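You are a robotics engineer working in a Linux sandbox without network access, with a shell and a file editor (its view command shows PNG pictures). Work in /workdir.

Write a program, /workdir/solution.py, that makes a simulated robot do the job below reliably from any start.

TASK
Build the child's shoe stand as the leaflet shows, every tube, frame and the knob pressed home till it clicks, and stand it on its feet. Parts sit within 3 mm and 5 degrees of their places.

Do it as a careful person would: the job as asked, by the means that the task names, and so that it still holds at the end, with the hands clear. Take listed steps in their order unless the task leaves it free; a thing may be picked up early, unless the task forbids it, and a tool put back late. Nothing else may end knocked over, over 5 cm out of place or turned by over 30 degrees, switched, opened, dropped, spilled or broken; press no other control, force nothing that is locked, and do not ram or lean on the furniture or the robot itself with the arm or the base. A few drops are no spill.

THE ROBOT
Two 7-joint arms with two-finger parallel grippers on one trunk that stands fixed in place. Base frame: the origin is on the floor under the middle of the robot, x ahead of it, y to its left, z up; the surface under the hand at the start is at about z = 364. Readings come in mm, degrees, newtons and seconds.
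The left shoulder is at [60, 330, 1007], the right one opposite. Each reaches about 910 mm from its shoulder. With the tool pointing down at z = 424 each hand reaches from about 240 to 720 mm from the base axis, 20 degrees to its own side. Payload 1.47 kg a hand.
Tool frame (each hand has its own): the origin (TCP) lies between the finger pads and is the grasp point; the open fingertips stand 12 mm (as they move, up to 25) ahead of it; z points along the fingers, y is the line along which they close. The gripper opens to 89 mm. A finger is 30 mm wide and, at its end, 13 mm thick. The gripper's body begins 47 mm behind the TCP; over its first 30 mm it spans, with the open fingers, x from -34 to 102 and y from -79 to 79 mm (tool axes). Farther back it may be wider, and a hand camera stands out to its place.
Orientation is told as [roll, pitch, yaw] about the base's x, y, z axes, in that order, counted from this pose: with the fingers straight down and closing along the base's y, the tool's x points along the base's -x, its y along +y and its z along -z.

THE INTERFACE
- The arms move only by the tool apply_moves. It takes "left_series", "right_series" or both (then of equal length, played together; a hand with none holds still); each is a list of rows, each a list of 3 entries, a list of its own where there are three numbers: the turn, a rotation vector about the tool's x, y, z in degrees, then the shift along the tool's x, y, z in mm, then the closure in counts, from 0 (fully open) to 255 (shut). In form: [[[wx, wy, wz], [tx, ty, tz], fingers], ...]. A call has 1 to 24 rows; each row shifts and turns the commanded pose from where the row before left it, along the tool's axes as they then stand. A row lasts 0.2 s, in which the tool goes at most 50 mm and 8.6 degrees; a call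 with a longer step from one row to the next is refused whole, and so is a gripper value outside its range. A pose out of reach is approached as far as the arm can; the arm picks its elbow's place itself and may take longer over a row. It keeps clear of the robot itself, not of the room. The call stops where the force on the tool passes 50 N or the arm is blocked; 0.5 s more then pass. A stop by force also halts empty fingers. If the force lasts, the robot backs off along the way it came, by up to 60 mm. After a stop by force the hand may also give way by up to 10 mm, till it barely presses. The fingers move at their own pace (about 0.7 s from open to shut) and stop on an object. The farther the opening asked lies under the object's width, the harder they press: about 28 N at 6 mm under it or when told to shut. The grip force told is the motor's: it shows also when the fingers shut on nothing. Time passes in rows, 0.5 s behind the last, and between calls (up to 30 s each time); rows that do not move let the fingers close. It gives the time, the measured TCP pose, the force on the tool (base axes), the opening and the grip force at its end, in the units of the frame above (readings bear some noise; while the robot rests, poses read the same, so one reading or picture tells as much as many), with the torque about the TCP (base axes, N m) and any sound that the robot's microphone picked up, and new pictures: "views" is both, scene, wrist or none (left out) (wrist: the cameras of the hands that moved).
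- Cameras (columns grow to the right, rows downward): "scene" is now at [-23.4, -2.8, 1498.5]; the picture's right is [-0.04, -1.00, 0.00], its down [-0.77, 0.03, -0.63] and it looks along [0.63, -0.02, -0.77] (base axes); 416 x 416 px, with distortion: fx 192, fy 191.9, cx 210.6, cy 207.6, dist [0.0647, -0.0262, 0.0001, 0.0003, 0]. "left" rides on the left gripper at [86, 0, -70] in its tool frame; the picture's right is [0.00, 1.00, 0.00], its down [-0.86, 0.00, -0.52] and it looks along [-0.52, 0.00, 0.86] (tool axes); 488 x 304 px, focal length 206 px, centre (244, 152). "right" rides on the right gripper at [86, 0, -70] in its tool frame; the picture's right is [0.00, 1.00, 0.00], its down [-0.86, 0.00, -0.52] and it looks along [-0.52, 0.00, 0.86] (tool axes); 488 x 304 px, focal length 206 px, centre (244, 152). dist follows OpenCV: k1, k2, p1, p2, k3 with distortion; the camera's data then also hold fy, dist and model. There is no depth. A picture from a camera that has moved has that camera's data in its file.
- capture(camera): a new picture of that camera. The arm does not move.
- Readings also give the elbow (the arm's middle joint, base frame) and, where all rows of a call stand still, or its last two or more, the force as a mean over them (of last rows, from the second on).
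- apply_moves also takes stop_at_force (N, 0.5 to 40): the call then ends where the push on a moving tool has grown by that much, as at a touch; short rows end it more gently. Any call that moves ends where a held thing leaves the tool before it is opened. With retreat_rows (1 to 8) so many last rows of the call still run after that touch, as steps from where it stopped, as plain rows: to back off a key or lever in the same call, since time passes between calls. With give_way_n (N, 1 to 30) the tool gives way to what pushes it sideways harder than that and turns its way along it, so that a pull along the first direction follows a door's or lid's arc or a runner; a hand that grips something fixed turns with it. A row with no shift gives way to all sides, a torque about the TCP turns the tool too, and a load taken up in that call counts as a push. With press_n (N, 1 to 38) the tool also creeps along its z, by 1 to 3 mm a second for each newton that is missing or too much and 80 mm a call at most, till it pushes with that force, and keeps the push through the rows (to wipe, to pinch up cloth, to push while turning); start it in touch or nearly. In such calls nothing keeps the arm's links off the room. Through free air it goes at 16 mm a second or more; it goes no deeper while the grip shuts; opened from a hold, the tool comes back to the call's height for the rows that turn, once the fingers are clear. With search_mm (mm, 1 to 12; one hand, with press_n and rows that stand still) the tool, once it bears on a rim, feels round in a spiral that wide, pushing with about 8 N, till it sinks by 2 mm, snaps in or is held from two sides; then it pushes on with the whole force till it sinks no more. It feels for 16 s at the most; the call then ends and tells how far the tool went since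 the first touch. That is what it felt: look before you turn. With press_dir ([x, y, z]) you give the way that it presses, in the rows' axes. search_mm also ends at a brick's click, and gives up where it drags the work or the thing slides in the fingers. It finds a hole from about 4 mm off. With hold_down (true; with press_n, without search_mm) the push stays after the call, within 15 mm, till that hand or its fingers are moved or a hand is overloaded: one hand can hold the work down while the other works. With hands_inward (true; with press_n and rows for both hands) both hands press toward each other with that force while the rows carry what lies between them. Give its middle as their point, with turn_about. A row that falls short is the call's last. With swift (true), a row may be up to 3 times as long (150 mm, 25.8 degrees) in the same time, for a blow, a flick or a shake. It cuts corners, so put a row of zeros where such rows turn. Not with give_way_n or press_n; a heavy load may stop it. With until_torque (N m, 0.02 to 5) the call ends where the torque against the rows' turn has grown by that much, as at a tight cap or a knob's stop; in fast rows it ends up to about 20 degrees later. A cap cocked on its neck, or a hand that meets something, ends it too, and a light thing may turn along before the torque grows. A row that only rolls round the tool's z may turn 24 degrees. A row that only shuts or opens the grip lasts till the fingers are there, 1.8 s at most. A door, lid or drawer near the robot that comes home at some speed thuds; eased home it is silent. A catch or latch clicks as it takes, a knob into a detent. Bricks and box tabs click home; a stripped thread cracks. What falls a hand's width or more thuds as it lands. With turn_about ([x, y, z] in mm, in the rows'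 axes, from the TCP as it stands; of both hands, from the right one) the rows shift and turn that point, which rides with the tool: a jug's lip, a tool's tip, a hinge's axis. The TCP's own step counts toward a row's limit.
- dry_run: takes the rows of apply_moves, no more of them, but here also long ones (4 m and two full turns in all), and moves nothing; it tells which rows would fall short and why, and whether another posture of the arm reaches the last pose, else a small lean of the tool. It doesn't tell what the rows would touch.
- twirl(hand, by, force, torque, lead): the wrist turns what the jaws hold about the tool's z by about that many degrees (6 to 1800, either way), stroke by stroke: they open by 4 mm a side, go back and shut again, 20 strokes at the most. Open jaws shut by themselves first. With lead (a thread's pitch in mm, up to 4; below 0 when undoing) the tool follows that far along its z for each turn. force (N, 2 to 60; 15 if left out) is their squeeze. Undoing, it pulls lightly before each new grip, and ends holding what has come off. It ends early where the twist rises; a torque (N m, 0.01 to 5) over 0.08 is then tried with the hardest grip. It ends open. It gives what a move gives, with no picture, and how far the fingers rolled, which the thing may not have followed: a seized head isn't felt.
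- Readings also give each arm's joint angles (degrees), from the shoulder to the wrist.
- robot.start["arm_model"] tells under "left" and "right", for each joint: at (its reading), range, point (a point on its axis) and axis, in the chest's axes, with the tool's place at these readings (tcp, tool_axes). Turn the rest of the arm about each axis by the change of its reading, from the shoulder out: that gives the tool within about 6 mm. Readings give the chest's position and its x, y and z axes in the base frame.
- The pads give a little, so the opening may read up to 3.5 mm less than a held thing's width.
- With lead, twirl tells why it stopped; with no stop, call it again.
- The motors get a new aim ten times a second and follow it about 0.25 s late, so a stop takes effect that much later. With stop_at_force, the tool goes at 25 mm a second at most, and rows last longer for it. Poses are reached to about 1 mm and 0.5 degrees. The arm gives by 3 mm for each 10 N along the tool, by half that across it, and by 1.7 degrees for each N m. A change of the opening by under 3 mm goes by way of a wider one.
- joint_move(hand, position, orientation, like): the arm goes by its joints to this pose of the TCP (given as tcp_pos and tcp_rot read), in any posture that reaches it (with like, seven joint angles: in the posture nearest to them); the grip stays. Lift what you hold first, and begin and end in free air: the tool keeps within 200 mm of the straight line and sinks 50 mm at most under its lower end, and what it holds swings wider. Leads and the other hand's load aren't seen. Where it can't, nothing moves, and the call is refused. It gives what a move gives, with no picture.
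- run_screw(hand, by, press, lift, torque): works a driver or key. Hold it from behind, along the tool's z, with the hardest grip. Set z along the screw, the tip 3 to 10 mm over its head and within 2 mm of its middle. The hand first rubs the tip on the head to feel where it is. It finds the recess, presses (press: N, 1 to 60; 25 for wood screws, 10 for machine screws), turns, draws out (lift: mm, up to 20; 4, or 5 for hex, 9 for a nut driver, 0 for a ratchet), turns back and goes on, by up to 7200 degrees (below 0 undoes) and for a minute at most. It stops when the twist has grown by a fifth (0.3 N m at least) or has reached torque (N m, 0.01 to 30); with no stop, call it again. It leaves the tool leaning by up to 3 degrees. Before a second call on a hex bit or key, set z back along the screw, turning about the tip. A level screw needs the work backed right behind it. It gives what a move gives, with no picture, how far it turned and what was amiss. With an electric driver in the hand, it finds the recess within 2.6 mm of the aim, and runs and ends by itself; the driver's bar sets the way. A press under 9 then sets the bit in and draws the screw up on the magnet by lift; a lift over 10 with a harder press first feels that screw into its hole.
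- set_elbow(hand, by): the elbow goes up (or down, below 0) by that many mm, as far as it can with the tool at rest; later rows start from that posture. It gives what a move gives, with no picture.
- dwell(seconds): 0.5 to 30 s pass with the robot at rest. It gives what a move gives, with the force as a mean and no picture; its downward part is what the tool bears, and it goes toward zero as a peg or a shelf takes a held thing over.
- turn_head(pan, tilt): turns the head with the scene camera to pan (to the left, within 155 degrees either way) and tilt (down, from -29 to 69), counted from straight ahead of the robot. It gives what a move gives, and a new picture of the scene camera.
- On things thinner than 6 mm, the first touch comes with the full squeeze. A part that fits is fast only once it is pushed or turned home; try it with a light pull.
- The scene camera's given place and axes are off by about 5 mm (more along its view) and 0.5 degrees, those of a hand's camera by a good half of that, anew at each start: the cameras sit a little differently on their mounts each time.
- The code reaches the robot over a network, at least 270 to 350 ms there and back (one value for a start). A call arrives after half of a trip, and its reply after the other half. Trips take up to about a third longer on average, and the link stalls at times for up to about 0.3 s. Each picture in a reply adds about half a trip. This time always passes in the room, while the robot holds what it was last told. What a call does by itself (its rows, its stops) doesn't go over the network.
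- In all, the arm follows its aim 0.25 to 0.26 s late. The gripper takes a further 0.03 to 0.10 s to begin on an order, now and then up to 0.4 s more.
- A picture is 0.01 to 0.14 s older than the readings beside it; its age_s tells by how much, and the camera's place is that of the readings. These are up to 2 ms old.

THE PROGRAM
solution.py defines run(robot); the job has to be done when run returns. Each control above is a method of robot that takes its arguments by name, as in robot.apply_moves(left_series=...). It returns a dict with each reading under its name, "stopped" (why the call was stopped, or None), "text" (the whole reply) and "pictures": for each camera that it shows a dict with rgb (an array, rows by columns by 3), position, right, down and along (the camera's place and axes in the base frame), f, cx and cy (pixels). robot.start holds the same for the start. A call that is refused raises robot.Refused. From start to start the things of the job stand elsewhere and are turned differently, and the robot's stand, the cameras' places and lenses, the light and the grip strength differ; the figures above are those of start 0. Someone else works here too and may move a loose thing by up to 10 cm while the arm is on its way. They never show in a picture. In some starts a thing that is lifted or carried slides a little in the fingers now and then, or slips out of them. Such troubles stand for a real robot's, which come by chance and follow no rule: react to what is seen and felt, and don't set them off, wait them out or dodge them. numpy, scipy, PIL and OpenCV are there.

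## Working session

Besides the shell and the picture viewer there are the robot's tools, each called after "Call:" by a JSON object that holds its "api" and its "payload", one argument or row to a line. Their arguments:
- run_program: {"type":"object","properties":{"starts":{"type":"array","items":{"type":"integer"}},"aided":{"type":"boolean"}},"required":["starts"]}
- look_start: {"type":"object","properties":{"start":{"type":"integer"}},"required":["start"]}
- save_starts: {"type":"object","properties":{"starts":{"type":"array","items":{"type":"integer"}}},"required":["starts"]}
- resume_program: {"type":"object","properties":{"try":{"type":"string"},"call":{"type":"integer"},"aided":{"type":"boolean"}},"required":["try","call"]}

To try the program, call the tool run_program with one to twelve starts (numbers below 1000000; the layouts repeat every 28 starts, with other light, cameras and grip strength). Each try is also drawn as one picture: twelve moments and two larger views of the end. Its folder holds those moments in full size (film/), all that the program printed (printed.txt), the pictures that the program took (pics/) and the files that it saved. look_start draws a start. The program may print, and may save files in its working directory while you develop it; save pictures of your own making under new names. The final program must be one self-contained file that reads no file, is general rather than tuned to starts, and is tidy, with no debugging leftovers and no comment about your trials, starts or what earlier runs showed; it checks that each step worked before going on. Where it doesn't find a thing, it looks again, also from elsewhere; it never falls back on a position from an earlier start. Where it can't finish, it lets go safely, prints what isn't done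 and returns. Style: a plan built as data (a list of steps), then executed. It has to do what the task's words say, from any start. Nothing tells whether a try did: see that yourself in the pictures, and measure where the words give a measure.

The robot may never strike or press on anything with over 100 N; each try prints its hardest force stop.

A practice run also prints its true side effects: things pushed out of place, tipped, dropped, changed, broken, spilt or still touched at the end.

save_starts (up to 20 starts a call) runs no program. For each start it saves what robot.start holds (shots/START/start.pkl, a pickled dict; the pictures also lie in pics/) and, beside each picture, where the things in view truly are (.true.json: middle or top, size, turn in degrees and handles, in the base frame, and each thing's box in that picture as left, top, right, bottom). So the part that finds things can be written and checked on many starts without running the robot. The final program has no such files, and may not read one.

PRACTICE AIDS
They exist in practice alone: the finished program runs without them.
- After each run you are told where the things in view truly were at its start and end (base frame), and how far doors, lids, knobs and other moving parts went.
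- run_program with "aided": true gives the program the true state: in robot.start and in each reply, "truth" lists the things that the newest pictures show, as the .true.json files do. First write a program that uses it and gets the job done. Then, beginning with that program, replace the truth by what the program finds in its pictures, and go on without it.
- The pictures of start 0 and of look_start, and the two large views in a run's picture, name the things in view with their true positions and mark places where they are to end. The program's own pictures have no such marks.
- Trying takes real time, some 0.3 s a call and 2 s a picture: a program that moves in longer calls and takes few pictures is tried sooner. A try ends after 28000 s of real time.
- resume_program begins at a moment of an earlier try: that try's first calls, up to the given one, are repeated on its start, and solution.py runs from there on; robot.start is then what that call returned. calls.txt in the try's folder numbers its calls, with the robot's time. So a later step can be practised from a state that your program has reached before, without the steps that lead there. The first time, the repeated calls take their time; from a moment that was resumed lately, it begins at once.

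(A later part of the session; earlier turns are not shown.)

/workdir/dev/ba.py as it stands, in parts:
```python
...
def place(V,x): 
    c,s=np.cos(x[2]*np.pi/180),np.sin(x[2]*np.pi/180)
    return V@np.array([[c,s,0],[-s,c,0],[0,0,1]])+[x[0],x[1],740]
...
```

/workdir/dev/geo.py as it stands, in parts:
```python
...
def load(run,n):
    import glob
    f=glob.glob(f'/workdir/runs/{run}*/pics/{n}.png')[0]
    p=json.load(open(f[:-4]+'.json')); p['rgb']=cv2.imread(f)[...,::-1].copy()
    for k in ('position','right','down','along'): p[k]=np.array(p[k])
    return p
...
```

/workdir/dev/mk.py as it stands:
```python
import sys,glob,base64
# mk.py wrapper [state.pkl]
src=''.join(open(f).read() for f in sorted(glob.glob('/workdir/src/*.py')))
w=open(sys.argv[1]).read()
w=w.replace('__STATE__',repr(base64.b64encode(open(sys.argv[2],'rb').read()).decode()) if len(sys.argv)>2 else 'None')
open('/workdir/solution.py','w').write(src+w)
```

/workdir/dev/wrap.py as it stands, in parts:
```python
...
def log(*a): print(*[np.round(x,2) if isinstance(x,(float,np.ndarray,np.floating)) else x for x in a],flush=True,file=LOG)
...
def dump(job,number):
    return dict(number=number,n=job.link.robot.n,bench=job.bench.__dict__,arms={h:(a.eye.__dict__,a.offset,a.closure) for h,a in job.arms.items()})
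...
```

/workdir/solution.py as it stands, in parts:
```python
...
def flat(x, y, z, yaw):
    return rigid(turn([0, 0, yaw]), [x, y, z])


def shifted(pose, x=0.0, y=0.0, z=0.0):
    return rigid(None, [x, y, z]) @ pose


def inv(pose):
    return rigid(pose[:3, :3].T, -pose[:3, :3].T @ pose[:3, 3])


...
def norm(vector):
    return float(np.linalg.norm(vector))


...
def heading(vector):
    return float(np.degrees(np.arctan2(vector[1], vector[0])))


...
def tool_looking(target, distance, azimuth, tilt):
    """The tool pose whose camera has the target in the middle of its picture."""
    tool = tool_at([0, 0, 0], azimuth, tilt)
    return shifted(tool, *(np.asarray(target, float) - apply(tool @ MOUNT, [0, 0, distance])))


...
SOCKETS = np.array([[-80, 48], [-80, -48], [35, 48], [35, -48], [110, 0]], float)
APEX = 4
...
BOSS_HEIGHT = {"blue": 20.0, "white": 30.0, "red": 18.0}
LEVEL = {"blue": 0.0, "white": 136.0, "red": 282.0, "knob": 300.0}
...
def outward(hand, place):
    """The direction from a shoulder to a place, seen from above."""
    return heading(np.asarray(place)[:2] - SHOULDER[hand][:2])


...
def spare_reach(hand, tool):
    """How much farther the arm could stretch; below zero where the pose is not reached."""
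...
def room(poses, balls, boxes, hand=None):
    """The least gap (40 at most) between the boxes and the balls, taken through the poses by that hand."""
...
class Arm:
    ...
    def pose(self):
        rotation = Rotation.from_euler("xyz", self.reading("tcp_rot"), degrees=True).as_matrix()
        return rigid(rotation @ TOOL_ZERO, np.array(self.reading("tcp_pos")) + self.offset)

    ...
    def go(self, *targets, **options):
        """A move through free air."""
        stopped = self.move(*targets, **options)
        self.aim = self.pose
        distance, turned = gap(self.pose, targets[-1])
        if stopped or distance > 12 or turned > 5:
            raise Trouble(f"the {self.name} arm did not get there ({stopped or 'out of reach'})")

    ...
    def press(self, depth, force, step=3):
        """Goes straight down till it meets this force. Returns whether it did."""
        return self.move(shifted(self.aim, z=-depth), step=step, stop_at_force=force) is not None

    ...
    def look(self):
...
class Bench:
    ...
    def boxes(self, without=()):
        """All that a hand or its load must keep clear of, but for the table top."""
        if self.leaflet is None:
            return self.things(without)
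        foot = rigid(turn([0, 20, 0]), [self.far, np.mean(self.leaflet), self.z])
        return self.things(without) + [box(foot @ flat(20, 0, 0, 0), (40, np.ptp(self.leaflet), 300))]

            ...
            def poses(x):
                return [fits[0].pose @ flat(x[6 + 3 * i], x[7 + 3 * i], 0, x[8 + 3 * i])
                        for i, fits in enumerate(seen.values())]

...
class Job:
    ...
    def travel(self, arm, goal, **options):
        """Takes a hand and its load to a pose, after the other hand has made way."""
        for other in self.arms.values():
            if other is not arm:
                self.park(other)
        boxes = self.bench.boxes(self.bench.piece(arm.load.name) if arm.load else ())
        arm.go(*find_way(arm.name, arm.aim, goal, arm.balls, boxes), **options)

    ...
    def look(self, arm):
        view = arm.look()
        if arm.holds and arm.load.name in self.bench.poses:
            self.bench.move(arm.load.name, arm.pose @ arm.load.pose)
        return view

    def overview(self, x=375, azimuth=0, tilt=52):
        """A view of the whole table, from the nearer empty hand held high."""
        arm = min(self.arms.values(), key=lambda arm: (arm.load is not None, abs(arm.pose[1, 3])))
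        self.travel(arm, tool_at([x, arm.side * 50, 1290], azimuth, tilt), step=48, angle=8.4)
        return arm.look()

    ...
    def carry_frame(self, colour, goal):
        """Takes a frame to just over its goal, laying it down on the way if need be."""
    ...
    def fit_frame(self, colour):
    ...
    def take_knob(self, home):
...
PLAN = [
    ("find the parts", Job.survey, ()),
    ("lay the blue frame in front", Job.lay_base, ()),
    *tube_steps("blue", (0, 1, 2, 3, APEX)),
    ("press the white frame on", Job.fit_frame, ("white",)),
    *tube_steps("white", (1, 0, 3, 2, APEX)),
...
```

Call:
{"api": "run_program", "payload": {
  "starts": [300,409,416,50023,50025,700040],
  "aided": true
}}

```text
start 300: the program ran to its end; ended at 162 s after 71 calls; force stops 0; side effects: none; picture: runs/017_start300/film.png
truly, at the start (base frame, mm): blue side frame middle [655.0, 101.0, 750.0], turned -89.0 degrees; shelf tube middle [648.0, 276.0, 815.0], turned -90.0 degrees; handrail tube middle [649.0, 464.0, 815.0], turned -90.0 degrees; white middle frame middle [784.0, 482.0, 755.0], turned -92.0 degrees; shelf tube middle [671.0, -124.0, 815.0], turned -91.0 degrees; shelf tube middle [670.0, -171.0, 815.0], turned -91.0 degrees; shelf tube middle [670.0, -218.0, 815.0], turned -91.0 degrees; handrail tube middle [670.0, -265.0, 815.0], turned -91.0 degrees; red side frame middle [808.0, -135.0, 755.0], turned -89.0 degrees
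truly, at the end (base frame, mm): blue side frame middle [644.0, 100.0, 750.0], turned 180.0 degrees; shelf tube middle [753.0, 87.0, 756.0], turned 42.0 degrees; shelf tube middle [655.0, 134.0, 755.0], turned 4.0 degrees; shelf tube middle [649.0, 370.0, 815.0], turned -90.0 degrees; shelf tube middle [649.0, 417.0, 815.0], turned -90.0 degrees; white middle frame middle [784.0, 482.0, 755.0], turned -92.0 degrees; shelf tube middle [671.0, -77.0, 815.0], turned -91.0 degrees; shelf tube middle [671.0, -124.0, 815.0], turned -91.0 degrees; shelf tube middle [670.0, -171.0, 815.0], turned -91.0 degrees; shelf tube middle [670.0, -218.0, 815.0], turned -91.0 degrees; handrail tube middle [670.0, -265.0, 815.0], turned -91.0 degrees; red side frame middle [808.0, -135.0, 755.0], turned -89.0 degrees; hanging knob middle [603.0, -143.0, 782.0], turned -24.0 degrees
The shoe stand is built and stands on its feet.

start 409: the program ran to its end; ended at 164 s after 72 calls; force stops 0; side effects: kidrack tube5 on the floor; picture: runs/017_start409/film.png
truly, at the start (base frame, mm): blue side frame middle [722.0, 105.0, 750.0], turned -94.0 degrees; shelf tube middle [699.0, 298.0, 815.0], turned -97.0 degrees; shelf tube middle [705.0, 344.0, 815.0], turned -97.0 degrees; shelf tube middle [710.0, 391.0, 815.0], turned -97.0 degrees; shelf tube middle [716.0, 438.0, 815.0], turned -97.0 degrees; handrail tube middle [722.0, 484.0, 815.0], turned -97.0 degrees; white middle frame middle [887.0, 334.0, 755.0], turned -94.0 degrees; shelf tube middle [710.0, -81.0, 815.0], turned -90.0 degrees; shelf tube middle [710.0, -128.0, 815.0], turned -90.0 degrees; shelf tube middle [710.0, -175.0, 815.0], turned -90.0 degrees; shelf tube middle [710.0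, -222.0, 815.0], turned -90.0 degrees; handrail tube middle [710.0, -269.0, 815.0], turned -90.0 degrees; red side frame middle [852.0, -145.0, 755.0], turned -94.0 degrees; hanging knob middle [664.0, -81.0, 782.0], turned 155.0 degrees; parts board middle [681.0, 395.0, 753.0], turned -97.0 degrees
truly, at the end (base frame, mm): blue side frame middle [695.0, 99.0, 750.0], turned 180.0 degrees; shelf tube middle [700.0, 133.0, 755.0], turned 174.0 degrees; shelf tube middle [689.0, 60.0, 760.0], turned -161.0 degrees; shelf tube middle [710.0, 391.0, 815.0], turned -97.0 degrees; shelf tube middle [716.0, 438.0, 815.0], turned -97.0 degrees; handrail tube middle [143.0, 899.0, 9.0], turned -57.0 degrees; white middle frame middle [887.0, 334.0, 755.0], turned -94.0 degrees; shelf tube middle [710.0, -81.0, 815.0], turned -90.0 degrees; shelf tube middle [710.0, -128.0, 815.0], turned -90.0 degrees; shelf tube middle [710.0, -175.0, 815.0], turned -90.0 degrees; shelf tube middle [710.0, -222.0, 815.0], turned -90.0 degrees; handrail tube middle [710.0, -269.0, 815.0], turned -90.0 degrees; red side frame middle [852.0, -145.0, 755.0], turned -94.0 degrees; hanging knob middle [664.0, -81.0, 782.0], turned 155.0 degrees
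The shoe stand is built and stands on its feet.

start 416: the program ran to its end; ended at 163 s after 68 calls; force stops 0; side effects: kidrack tube5 on the floor; picture: runs/017_start416/film.png
truly, at the start (base frame, mm): blue side frame middle [663.0, 40.0, 750.0], turned -85.0 degrees; shelf tube middle [646.0, 242.0, 815.0], turned -86.0 degrees; shelf tube middle [643.0, 288.0, 815.0], turned -86.0 degrees; shelf tube middle [639.0, 335.0, 815.0], turned -86.0 degrees; shelf tube middle [636.0, 382.0, 815.0], turned -86.0 degrees; handrail tube middle [633.0, 429.0, 815.0], turned -86.0 degrees; white middle frame middle [830.0, 357.0, 755.0], turned 107.0 degrees; shelf tube middle [671.0, -135.0, 815.0], turned -91.0 degrees; shelf tube middle [671.0, -182.0, 815.0], turned -91.0 degrees; shelf tube middle [670.0, -229.0, 815.0], turned -91.0 degrees; shelf tube middle [670.0, -276.0, 815.0], turned -91.0 degrees; handrail tube middle [669.0, -323.0, 815.0], turned -91.0 degrees; red side frame middle [833.0, -185.0, 755.0], turned -85.0 degrees; hanging knob middle [601.0, -126.0, 782.0], turned 94.0 degrees; parts board middle [640.0, -229.0, 753.0], turned -91.0 degrees; parts board middle [609.0, 333.0, 753.0], turned -86.0 degrees
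truly, at the end (base frame, mm): blue side frame middle [647.0, 41.0, 750.0], turned -180.0 degrees; shelf tube middle [690.0, 96.0, 758.0], turned -180.0 degrees; shelf tube middle [611.0, 154.0, 747.0], turned 120.0 degrees; shelf tube middle [639.0, 335.0, 815.0], turned -86.0 degrees; shelf tube middle [636.0, 382.0, 815.0], turned -86.0 degrees; handrail tube middle [310.0, 365.0, 9.0], turned 125.0 degrees; white middle frame middle [830.0, 357.0, 755.0], turned 107.0 degrees; shelf tube middle [671.0, -135.0, 815.0], turned -91.0 degrees; shelf tube middle [671.0, -182.0, 815.0], turned -91.0 degrees; shelf tube middle [670.0, -229.0, 815.0], turned -91.0 degrees; shelf tube middle [670.0, -276.0, 815.0], turned -91.0 degrees; handrail tube middle [669.0, -323.0, 815.0], turned -91.0 degrees; red side frame middle [833.0, -185.0, 755.0], turned -85.0 degrees; hanging knob middle [601.0, -126.0, 782.0], turned 94.0 degrees
The shoe stand is built and stands on its feet.

start 50023: the program ran to its end; ended at 159 s after 69 calls; force stops 0; side effects: none; picture: runs/017_start50023/film.png
truly, at the start (base frame, mm): blue side frame middle [665.0, 8.0, 750.0], turned -85.0 degrees; shelf tube middle [658.0, 202.0, 815.0], turned -82.0 degrees; shelf tube middle [651.0, 248.0, 815.0], turned -82.0 degrees; shelf tube middle [645.0, 295.0, 815.0], turned -82.0 degrees; shelf tube middle [638.0, 341.0, 815.0], turned -82.0 degrees; handrail tube middle [631.0, 388.0, 815.0], turned -82.0 degrees; white middle frame middle [870.0, 359.0, 755.0], turned -87.0 degrees; shelf tube middle [671.0, -182.0, 815.0], turned -92.0 degrees; shelf tube middle [670.0, -229.0, 815.0], turned -92.0 degrees; shelf tube middle [668.0, -276.0, 815.0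], turned -92.0 degrees; shelf tube middle [667.0, -323.0, 815.0], turned -92.0 degrees; handrail tube middle [665.0, -370.0, 815.0], turned -92.0 degrees; red side frame middle [834.0, -218.0, 755.0], turned -85.0 degrees; hanging knob middle [614.0, -358.0, 782.0], turned 165.0 degrees
truly, at the end (base frame, mm): blue side frame middle [648.0, 8.0, 750.0], turned 180.0 degrees; shelf tube middle [703.0, -70.0, 760.0], turned -10.0 degrees; shelf tube middle [642.0, 21.0, 754.0], turned -157.0 degrees; shelf tube middle [645.0, 295.0, 815.0], turned -82.0 degrees; shelf tube middle [638.0, 341.0, 815.0], turned -82.0 degrees; handrail tube middle [515.0, 40.0, 749.0], turned 178.0 degrees; white middle frame middle [870.0, 359.0, 755.0], turned -87.0 degrees; shelf tube middle [671.0, -182.0, 815.0], turned -92.0 degrees; shelf tube middle [670.0, -229.0, 815.0], turned -92.0 degrees; shelf tube middle [668.0, -276.0, 815.0], turned -92.0 degrees; shelf tube middle [667.0, -323.0, 815.0], turned -92.0 degrees; handrail tube middle [665.0, -370.0, 815.0], turned -92.0 degrees; red side frame middle [834.0, -218.0, 755.0], turned -85.0 degrees; hanging knob middle [614.0, -358.0, 782.0], turned 165.0 degrees; parts board middle [638.0, -275.0, 753.0], turned -92.0 degrees
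The shoe stand is built and stands on its feet.

start 50025: the program ran to its end; ended at 156 s after 67 calls; force stops 0; side effects: kidrack tube5 on the floor; picture: runs/017_start50025/film.png
truly, at the start (base frame, mm): blue side frame middle [722.0, 105.0, 750.0], turned -94.0 degrees; shelf tube middle [699.0, 298.0, 815.0], turned -97.0 degrees; shelf tube middle [705.0, 344.0, 815.0], turned -97.0 degrees; shelf tube middle [710.0, 391.0, 815.0], turned -97.0 degrees; shelf tube middle [716.0, 438.0, 815.0], turned -97.0 degrees; handrail tube middle [722.0, 484.0, 815.0], turned -97.0 degrees; white middle frame middle [887.0, 334.0, 755.0], turned -94.0 degrees; shelf tube middle [710.0, -81.0, 815.0], turned -90.0 degrees; shelf tube middle [710.0, -128.0, 815.0], turned -90.0 degrees; shelf tube middle [710.0, -175.0, 815.0], turned -90.0 degrees; shelf tube middle [710.0, -222.0, 815.0], turned -90.0 degrees; handrail tube middle [710.0, -269.0, 815.0], turned -90.0 degrees; red side frame middle [852.0, -145.0, 755.0], turned -94.0 degrees; hanging knob middle [664.0, -81.0, 782.0], turned 155.0 degrees
truly, at the end (base frame, mm): blue side frame middle [695.0, 98.0, 750.0], turned -180.0 degrees; shelf tube middle [757.0, -9.0, 757.0], turned 169.0 degrees; shelf tube middle [683.0, 230.0, 768.0], turned 165.0 degrees; shelf tube middle [710.0, 391.0, 815.0], turned -97.0 degrees; shelf tube middle [716.0, 438.0, 815.0], turned -97.0 degrees; white middle frame middle [887.0, 334.0, 755.0], turned -94.0 degrees; shelf tube middle [710.0, -81.0, 815.0], turned -90.0 degrees; shelf tube middle [710.0, -128.0, 815.0], turned -90.0 degrees; shelf tube middle [710.0, -175.0, 815.0], turned -90.0 degrees; shelf tube middle [710.0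, -222.0, 815.0], turned -90.0 degrees; handrail tube middle [710.0, -269.0, 815.0], turned -90.0 degrees; red side frame middle [852.0, -145.0, 755.0], turned -94.0 degrees; hanging knob middle [664.0, -81.0, 782.0], turned 155.0 degrees
The shoe stand is built and stands on its feet.

start 700040: the program ran to its end; ended at 164 s after 74 calls; force stops 0; side effects: none; picture: runs/017_start700040/film.png
truly, at the start (base frame, mm): blue side frame middle [686.0, 11.0, 750.0], turned -95.0 degrees; shelf tube middle [674.0, 204.0, 815.0], turned -87.0 degrees; shelf tube middle [672.0, 251.0, 815.0], turned -87.0 degrees; shelf tube middle [670.0, 298.0, 815.0], turned -87.0 degrees; shelf tube middle [667.0, 345.0, 815.0], turned -87.0 degrees; handrail tube middle [665.0, 392.0, 815.0], turned -87.0 degrees; white middle frame middle [852.0, 239.0, 755.0], turned -95.0 degrees; shelf tube middle [669.0, -178.0, 815.0], turned -93.0 degrees; shelf tube middle [667.0, -225.0, 815.0], turned -93.0 degrees; shelf tube middle [664.0, -272.0, 815.0], turned -93.0 degrees; shelf tube middle [661.0, -319.0, 815.0], turned -93.0 degrees; handrail tube middle [659.0, -366.0, 815.0], turned -93.0 degrees; red side frame middle [815.0, -240.0, 755.0], turned -95.0 degrees; hanging knob middle [598.0, -258.0, 782.0], turned -128.0 degrees; parts board middle [634.0, -270.0, 753.0], turned -93.0 degrees; parts board middle [640.0, 296.0, 753.0], turned -87.0 degrees
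truly, at the end (base frame, mm): blue side frame middle [646.0, 2.0, 750.0], turned 180.0 degrees; shelf tube middle [668.0, 63.0, 759.0], turned 13.0 degrees; shelf tube middle [659.0, -45.0, 757.0], turned -1.0 degrees; shelf tube middle [670.0, 298.0, 815.0], turned -87.0 degrees; shelf tube middle [667.0, 345.0, 815.0], turned -87.0 degrees; handrail tube middle [528.0, -60.0, 760.0], turned 32.0 degrees; white middle frame middle [852.0, 239.0, 755.0], turned -95.0 degrees; shelf tube middle [669.0, -178.0, 815.0], turned -93.0 degrees; shelf tube middle [667.0, -225.0, 815.0], turned -93.0 degrees; shelf tube middle [664.0, -272.0, 815.0], turned -93.0 degrees; shelf tube middle [661.0, -319.0, 815.0], turned -93.0 degrees; handrail tube middle [659.0, -366.0, 815.0], turned -93.0 degrees; red side frame middle [815.0, -240.0, 755.0], turned -95.0 degrees; hanging knob middle [598.0, -258.0, 782.0], turned -128.0 degrees; parts board middle [634.0, -270.0, 753.0], turned -93.0 degrees
The shoe stand is built and stands on its feet.
```

```bash
cd /workdir && grep -h -E "TROUBLE|^\{'blue" runs/017*/log.txt | sed 's/.*} //' | cut -c1-100; for r in runs/017*; do ls $r/pics/*.png | tail -1; done; python - <<'E'
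import cv2,glob,numpy as np
ims=[]
for r in sorted(glob.glob('/workdir/runs/017*')):
    f=sorted(glob.glob(r+'/pics/*.png'))[-1]
    im=cv2.imread(f)
    if not ims: cv2.imwrite('/tmp/full.png',im)
    ims.append(cv2.resize(im[40:200,100:370],None,fx=2.6,fy=2.6,interpolation=cv2.INTER_CUBIC))
cv2.imwrite('/tmp/a.png',np.vstack([np.hstack(ims[i:i+2]) for i in (0,2,4)]))
E
```

```text
508.0 936.0 (-442.0, 646.0) (-166.0, 302.0)
560.0 1012.0 (-438.0, 646.0) (-114.0, 326.0)
512.0 956.0 (-488.0, 596.0) (-156.0, 296.0)
512.0 940.0 (-542.0, 546.0) (-302.0, 154.0)
560.0 1008.0 (-442.0, 646.0) (-110.0, 334.0)
512.0 956.0 (-540.0, 548.0) (-208.0, 244.0)
runs/017_start300/pics/089_left.png
runs/017_start409/pics/091_left.png
runs/017_start416/pics/086_left.png
runs/017_start50023/pics/087_left.png
runs/017_start50025/pics/085_left.png
runs/017_start700040/pics/093_left.png
```

View /tmp/a.png

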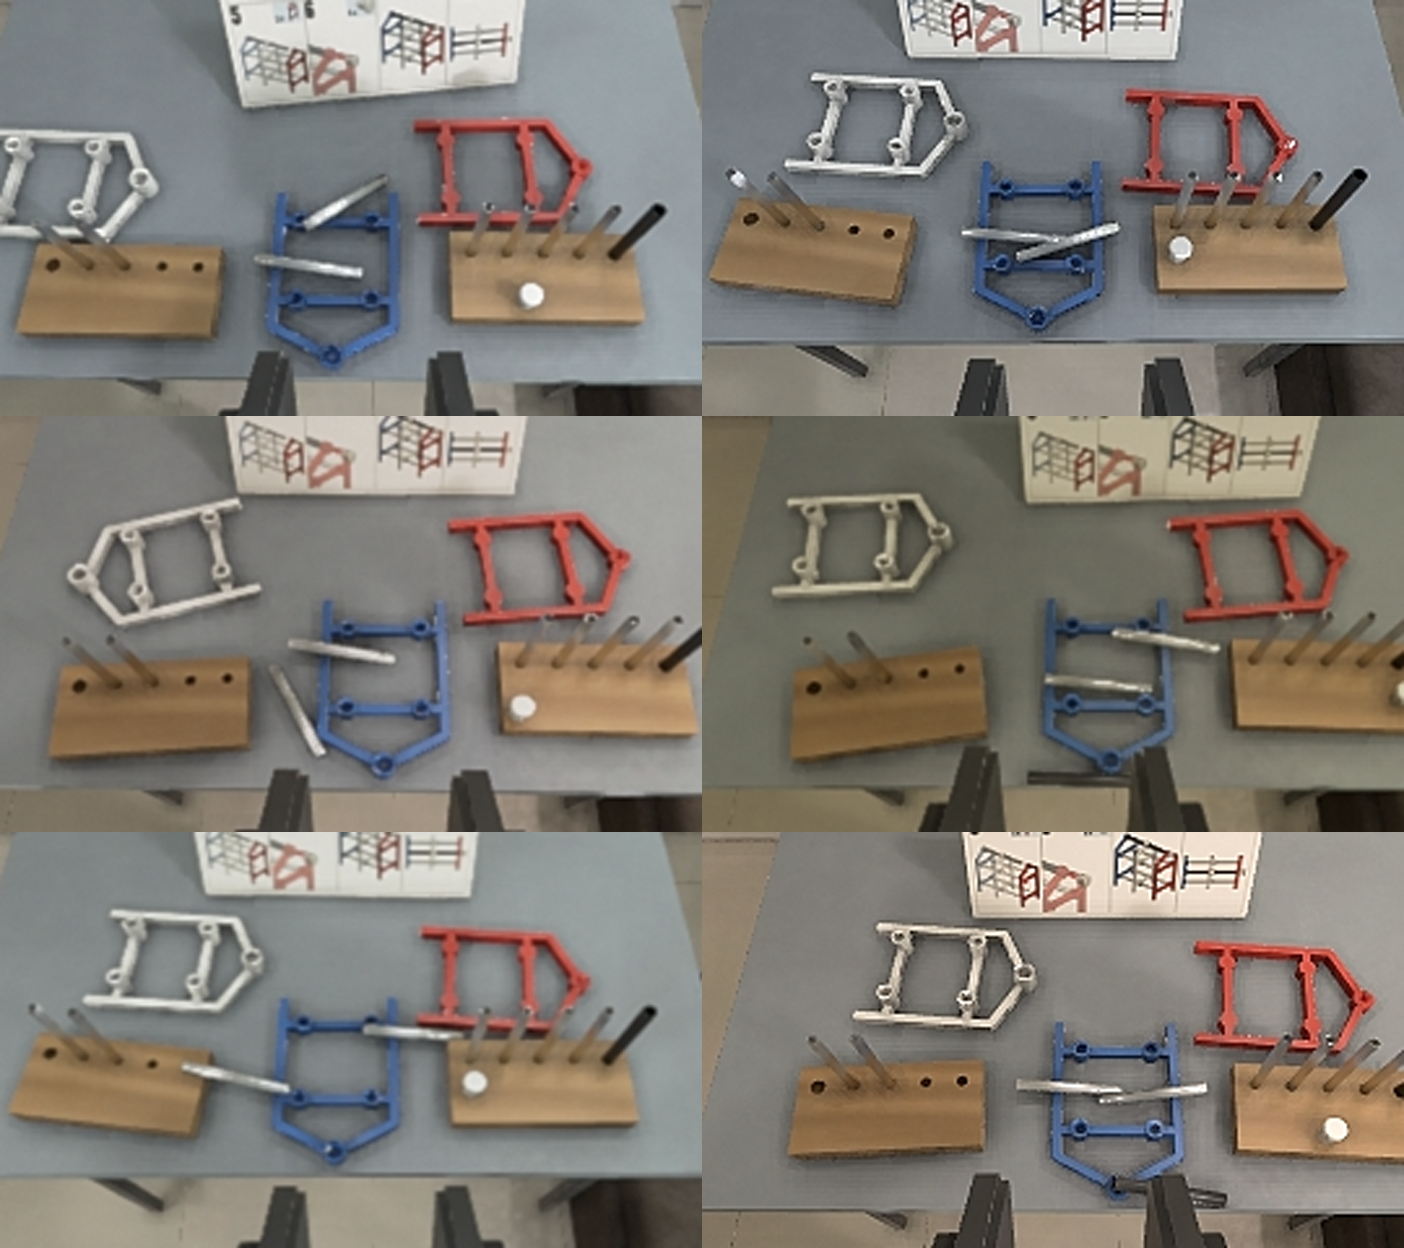

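```bash
cd /workdir && python - <<'E'
import pickle
L=pickle.load(open('runs/017_start50025/log.pkl','rb'))
for t in L[-1][3]['truth']:
    if 'tube' in t['name']: print(t)
E
grep -h -E "DROP|heard" runs/017_start409/log.txt runs/017_start416/log.txt
```

```text
{'name': 'shelf tube', 'centre': [757.0, -9.0, 757.0], 'size': [13.0, 13.0, 140.0], 'yaw': 169.0, 'tilt': 99, 'foot_top_z': [737.0, 777.0]}
{'name': 'shelf tube', 'centre': [683.0, 230.0, 768.0], 'size': [13.0, 13.0, 140.0], 'yaw': 165.0, 'tilt': 97, 'foot_top_z': [751.0, 785.0]}
{'name': 'shelf tube', 'centre': [710.0, 391.0, 815.0], 'size': [13.0, 13.0, 140.0], 'yaw': -97.0, 'tilt': 0, 'foot_top_z': [745.0, 885.0]}
{'name': 'shelf tube', 'centre': [716.0, 438.0, 815.0], 'size': [13.0, 13.0, 140.0], 'yaw': -97.0, 'tilt': 0, 'foot_top_z': [745.0, 885.0]}
{'name': 'handrail tube', 'centre': [223.0, -962.0, 9.0], 'size': [18.0, 18.0, 140.0], 'yaw': -102.0, 'tilt': 90, 'foot_top_z': [-2.0, 20.0]}
{'name': 'shelf tube', 'centre': [710.0, -81.0, 815.0], 'size': [13.0, 13.0, 140.0], 'yaw': -90.0, 'tilt': 0, 'foot_top_z': [745.0, 885.0]}
{'name': 'shelf tube', 'centre': [710.0, -128.0, 815.0], 'size': [13.0, 13.0, 140.0], 'yaw': -90.0, 'tilt': 0, 'foot_top_z': [745.0, 885.0]}
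{'name': 'shelf tube', 'centre': [710.0, -175.0, 815.0], 'size': [13.0, 13.0, 140.0], 'yaw': -90.0, 'tilt': 0, 'foot_top_z': [745.0, 885.0]}
{'name': 'shelf tube', 'centre': [710.0, -222.0, 815.0], 'size': [13.0, 13.0, 140.0], 'yaw': -90.0, 'tilt': 0, 'foot_top_z': [745.0, 885.0]}
{'name': 'handrail tube', 'centre': [710.0, -269.0, 815.0], 'size': [18.0, 18.0, 140.0], 'yaw': -90.0, 'tilt': 0, 'foot_top_z': [745.0, 885.0]}
DROP at [742.74 156.68 920.83] 3 9
DROP at [661.79  49.99 922.14] 7 10
   # 68 ['heard: thud, thud']
DROP at [580.81 482.8  921.22] 3 16
DROP at [692.08 103.63 920.95] 4 11
DROP at [632.89 189.65 921.07] 2 11
   # 64 ['heard: thud']
DROP at [515.54 235.23 922.08] 8 16
```

```bash
cd /workdir && cat > dev/drop.py <<'E'

# drop experiment: things are let go at a random point of their carry, then looked at
import random
class Dropped(Exception): pass
WORD={'white':'white','red':'red s','blue':'blue','knob':'knob','tube':'tube'}
def dropping(action,lo,hi):
    def step(job,*args):
        rng=random.Random(int(job.link.robot.start['left_tcp_pos'][0]*10)+job.link.robot.n)
        left=[rng.randint(lo,hi)]; real=job.link.call; info={}
        def call(name,**k):
            for arm in job.arms.values():
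                rows=k.get(arm.name+'_series')
                if name=='apply_moves' and rows and arm.load and rows[0][2]==255:
                    for i,r in enumerate(rows):
                        if norm(r[1])>1: left[0]-=1
                        if left[0]<0 or k.get('stop_at_force'): r[2]=110 if arm.load.name=='knob' else 170
                    if rows[-1][2]!=255:
                        if k.get('stop_at_force'): k={arm.name+'_series':[[[0,0,0],[0,0,0],rows[-1][2]]]}
                        real(name,**k); info['arm']=arm; arm.closure=rows[-1][2]; raise Dropped()
            return real(name,**k)
        job.link.call=call
        before=job.__dict__.setdefault('seen',[])
        try: action(job,*args)
        except Dropped: pass
        except Trouble as e: log('TROUBLE',e); return
        finally: job.link.call=real
        arm=info['arm']; name=arm.load.name; arm.load=None; arm.aim=arm.pose
        log('DROP',name,left[0],arm.pose[:3,3])
        if name in job.bench.poses: job.bench.poses[name]=flat(0,0,-500,0)
        try:
            arm.go(shifted(arm.aim,z=40)); arm.closure=0
            job.overview(); n0=job.link.robot.n
            c=[t for t in job.link.state['truth'] if WORD[name] in t['name'] and (name!='tube' or t.get('tilt',0)>4) and all(norm(np.subtract(t['centre'],b))>6 for b in before)]
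            log('FELL',n0,name,[(t['name'],t['centre'],t['yaw'],t.get('tilt')) for t in c])
            for t in c[:1]:
                before.append(t['centre']); place=np.array(t['centre'])
                if place[2]<700: continue
                arm=job.arms['left' if place[1]>0 else 'right']; arm.closure=0
                for az,tilts in ((0,(35,45,55)),(40,(65,55,75)),(-55,(60,50,40))):
                    tools=[tool_looking(place,d,outward(arm.name,place)+arm.side*az,tl) for d in (280,340,410) for tl in tilts]
                    tool=next((x for x in tools if spare_reach(arm.name,x)>10 and room([x],arm.balls,job.bench.boxes(),arm.name)>25),None)
                    if tool is not None: job.travel(arm,tool); arm.look(); log('VIEW',job.link.robot.n)
            pickle.dump(dump(job,-1),open(f'fell{n0}.pkl','wb'))
        except Trouble as e: log('TROUBLE',e)
    return step
def fake_knob(job):
    b=job.bench; b.poses['red']=shifted(b.poses['blue'],z=LEVEL['red'])
    if 'red' not in b.built: b.built.append('red')
    job.review=lambda:None
    arm=job.take_knob(flat(*SOCKETS[APEX],BOSS_HEIGHT['red'],0))
    job.travel(arm,shifted(b.poses['red']@flat(110,0,60,0),z=0)@flat(0,0,0,outward(arm.name,[540,0])-180-heading(inv(arm.load.pose)[:3,1])-90)@inv(arm.load.pose)); arm.press(5,3)
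def red(job):
    job.review=lambda:None
    job.fit_frame('red')
run0=run
def run(robot):
    if int(robot.start['left_tcp_pos'][0]*10)%2:
        PLAN[7:]=[('drop white',dropping(Job.fit_frame,3,22),('white',)),('drop red',dropping(lambda j:(j.carry_frame('red',shifted(j.bench.poses['blue'],z=282)),j.arms['left'].press(5,3),j.arms['right'].press(5,3)),3,22),()),('drop knob',dropping(fake_knob,3,18),())]
    else:
        PLAN[9:]=[*[('drop',dropping(Job.fit_tube,3,18),('white',s)) for s in (0,3,2,4)],('drop knob',dropping(fake_knob,3,18),())]
    run0(robot)
E
python dev/mk.py dev/wrap.py && cat dev/drop.py >> solution.py && python -c "import solution"; python - <<'E'
import pickle
for i in list(range(400,420)): print(i,int(pickle.load(open(f'/workdir/shots/{i}/start.pkl','rb'))['left_tcp_pos'][0]*10)%2,end='; ')
E
```

```text
400 0; 401 0; 402 0; 403 0; 404 0; 405 0; 406 0; 407 1; 408 0; 409 0; 410 0; 411 0; 412 0; 413 1; 414 1; 415 0; 416 1; 417 0; 418 0; 419 1; 
```

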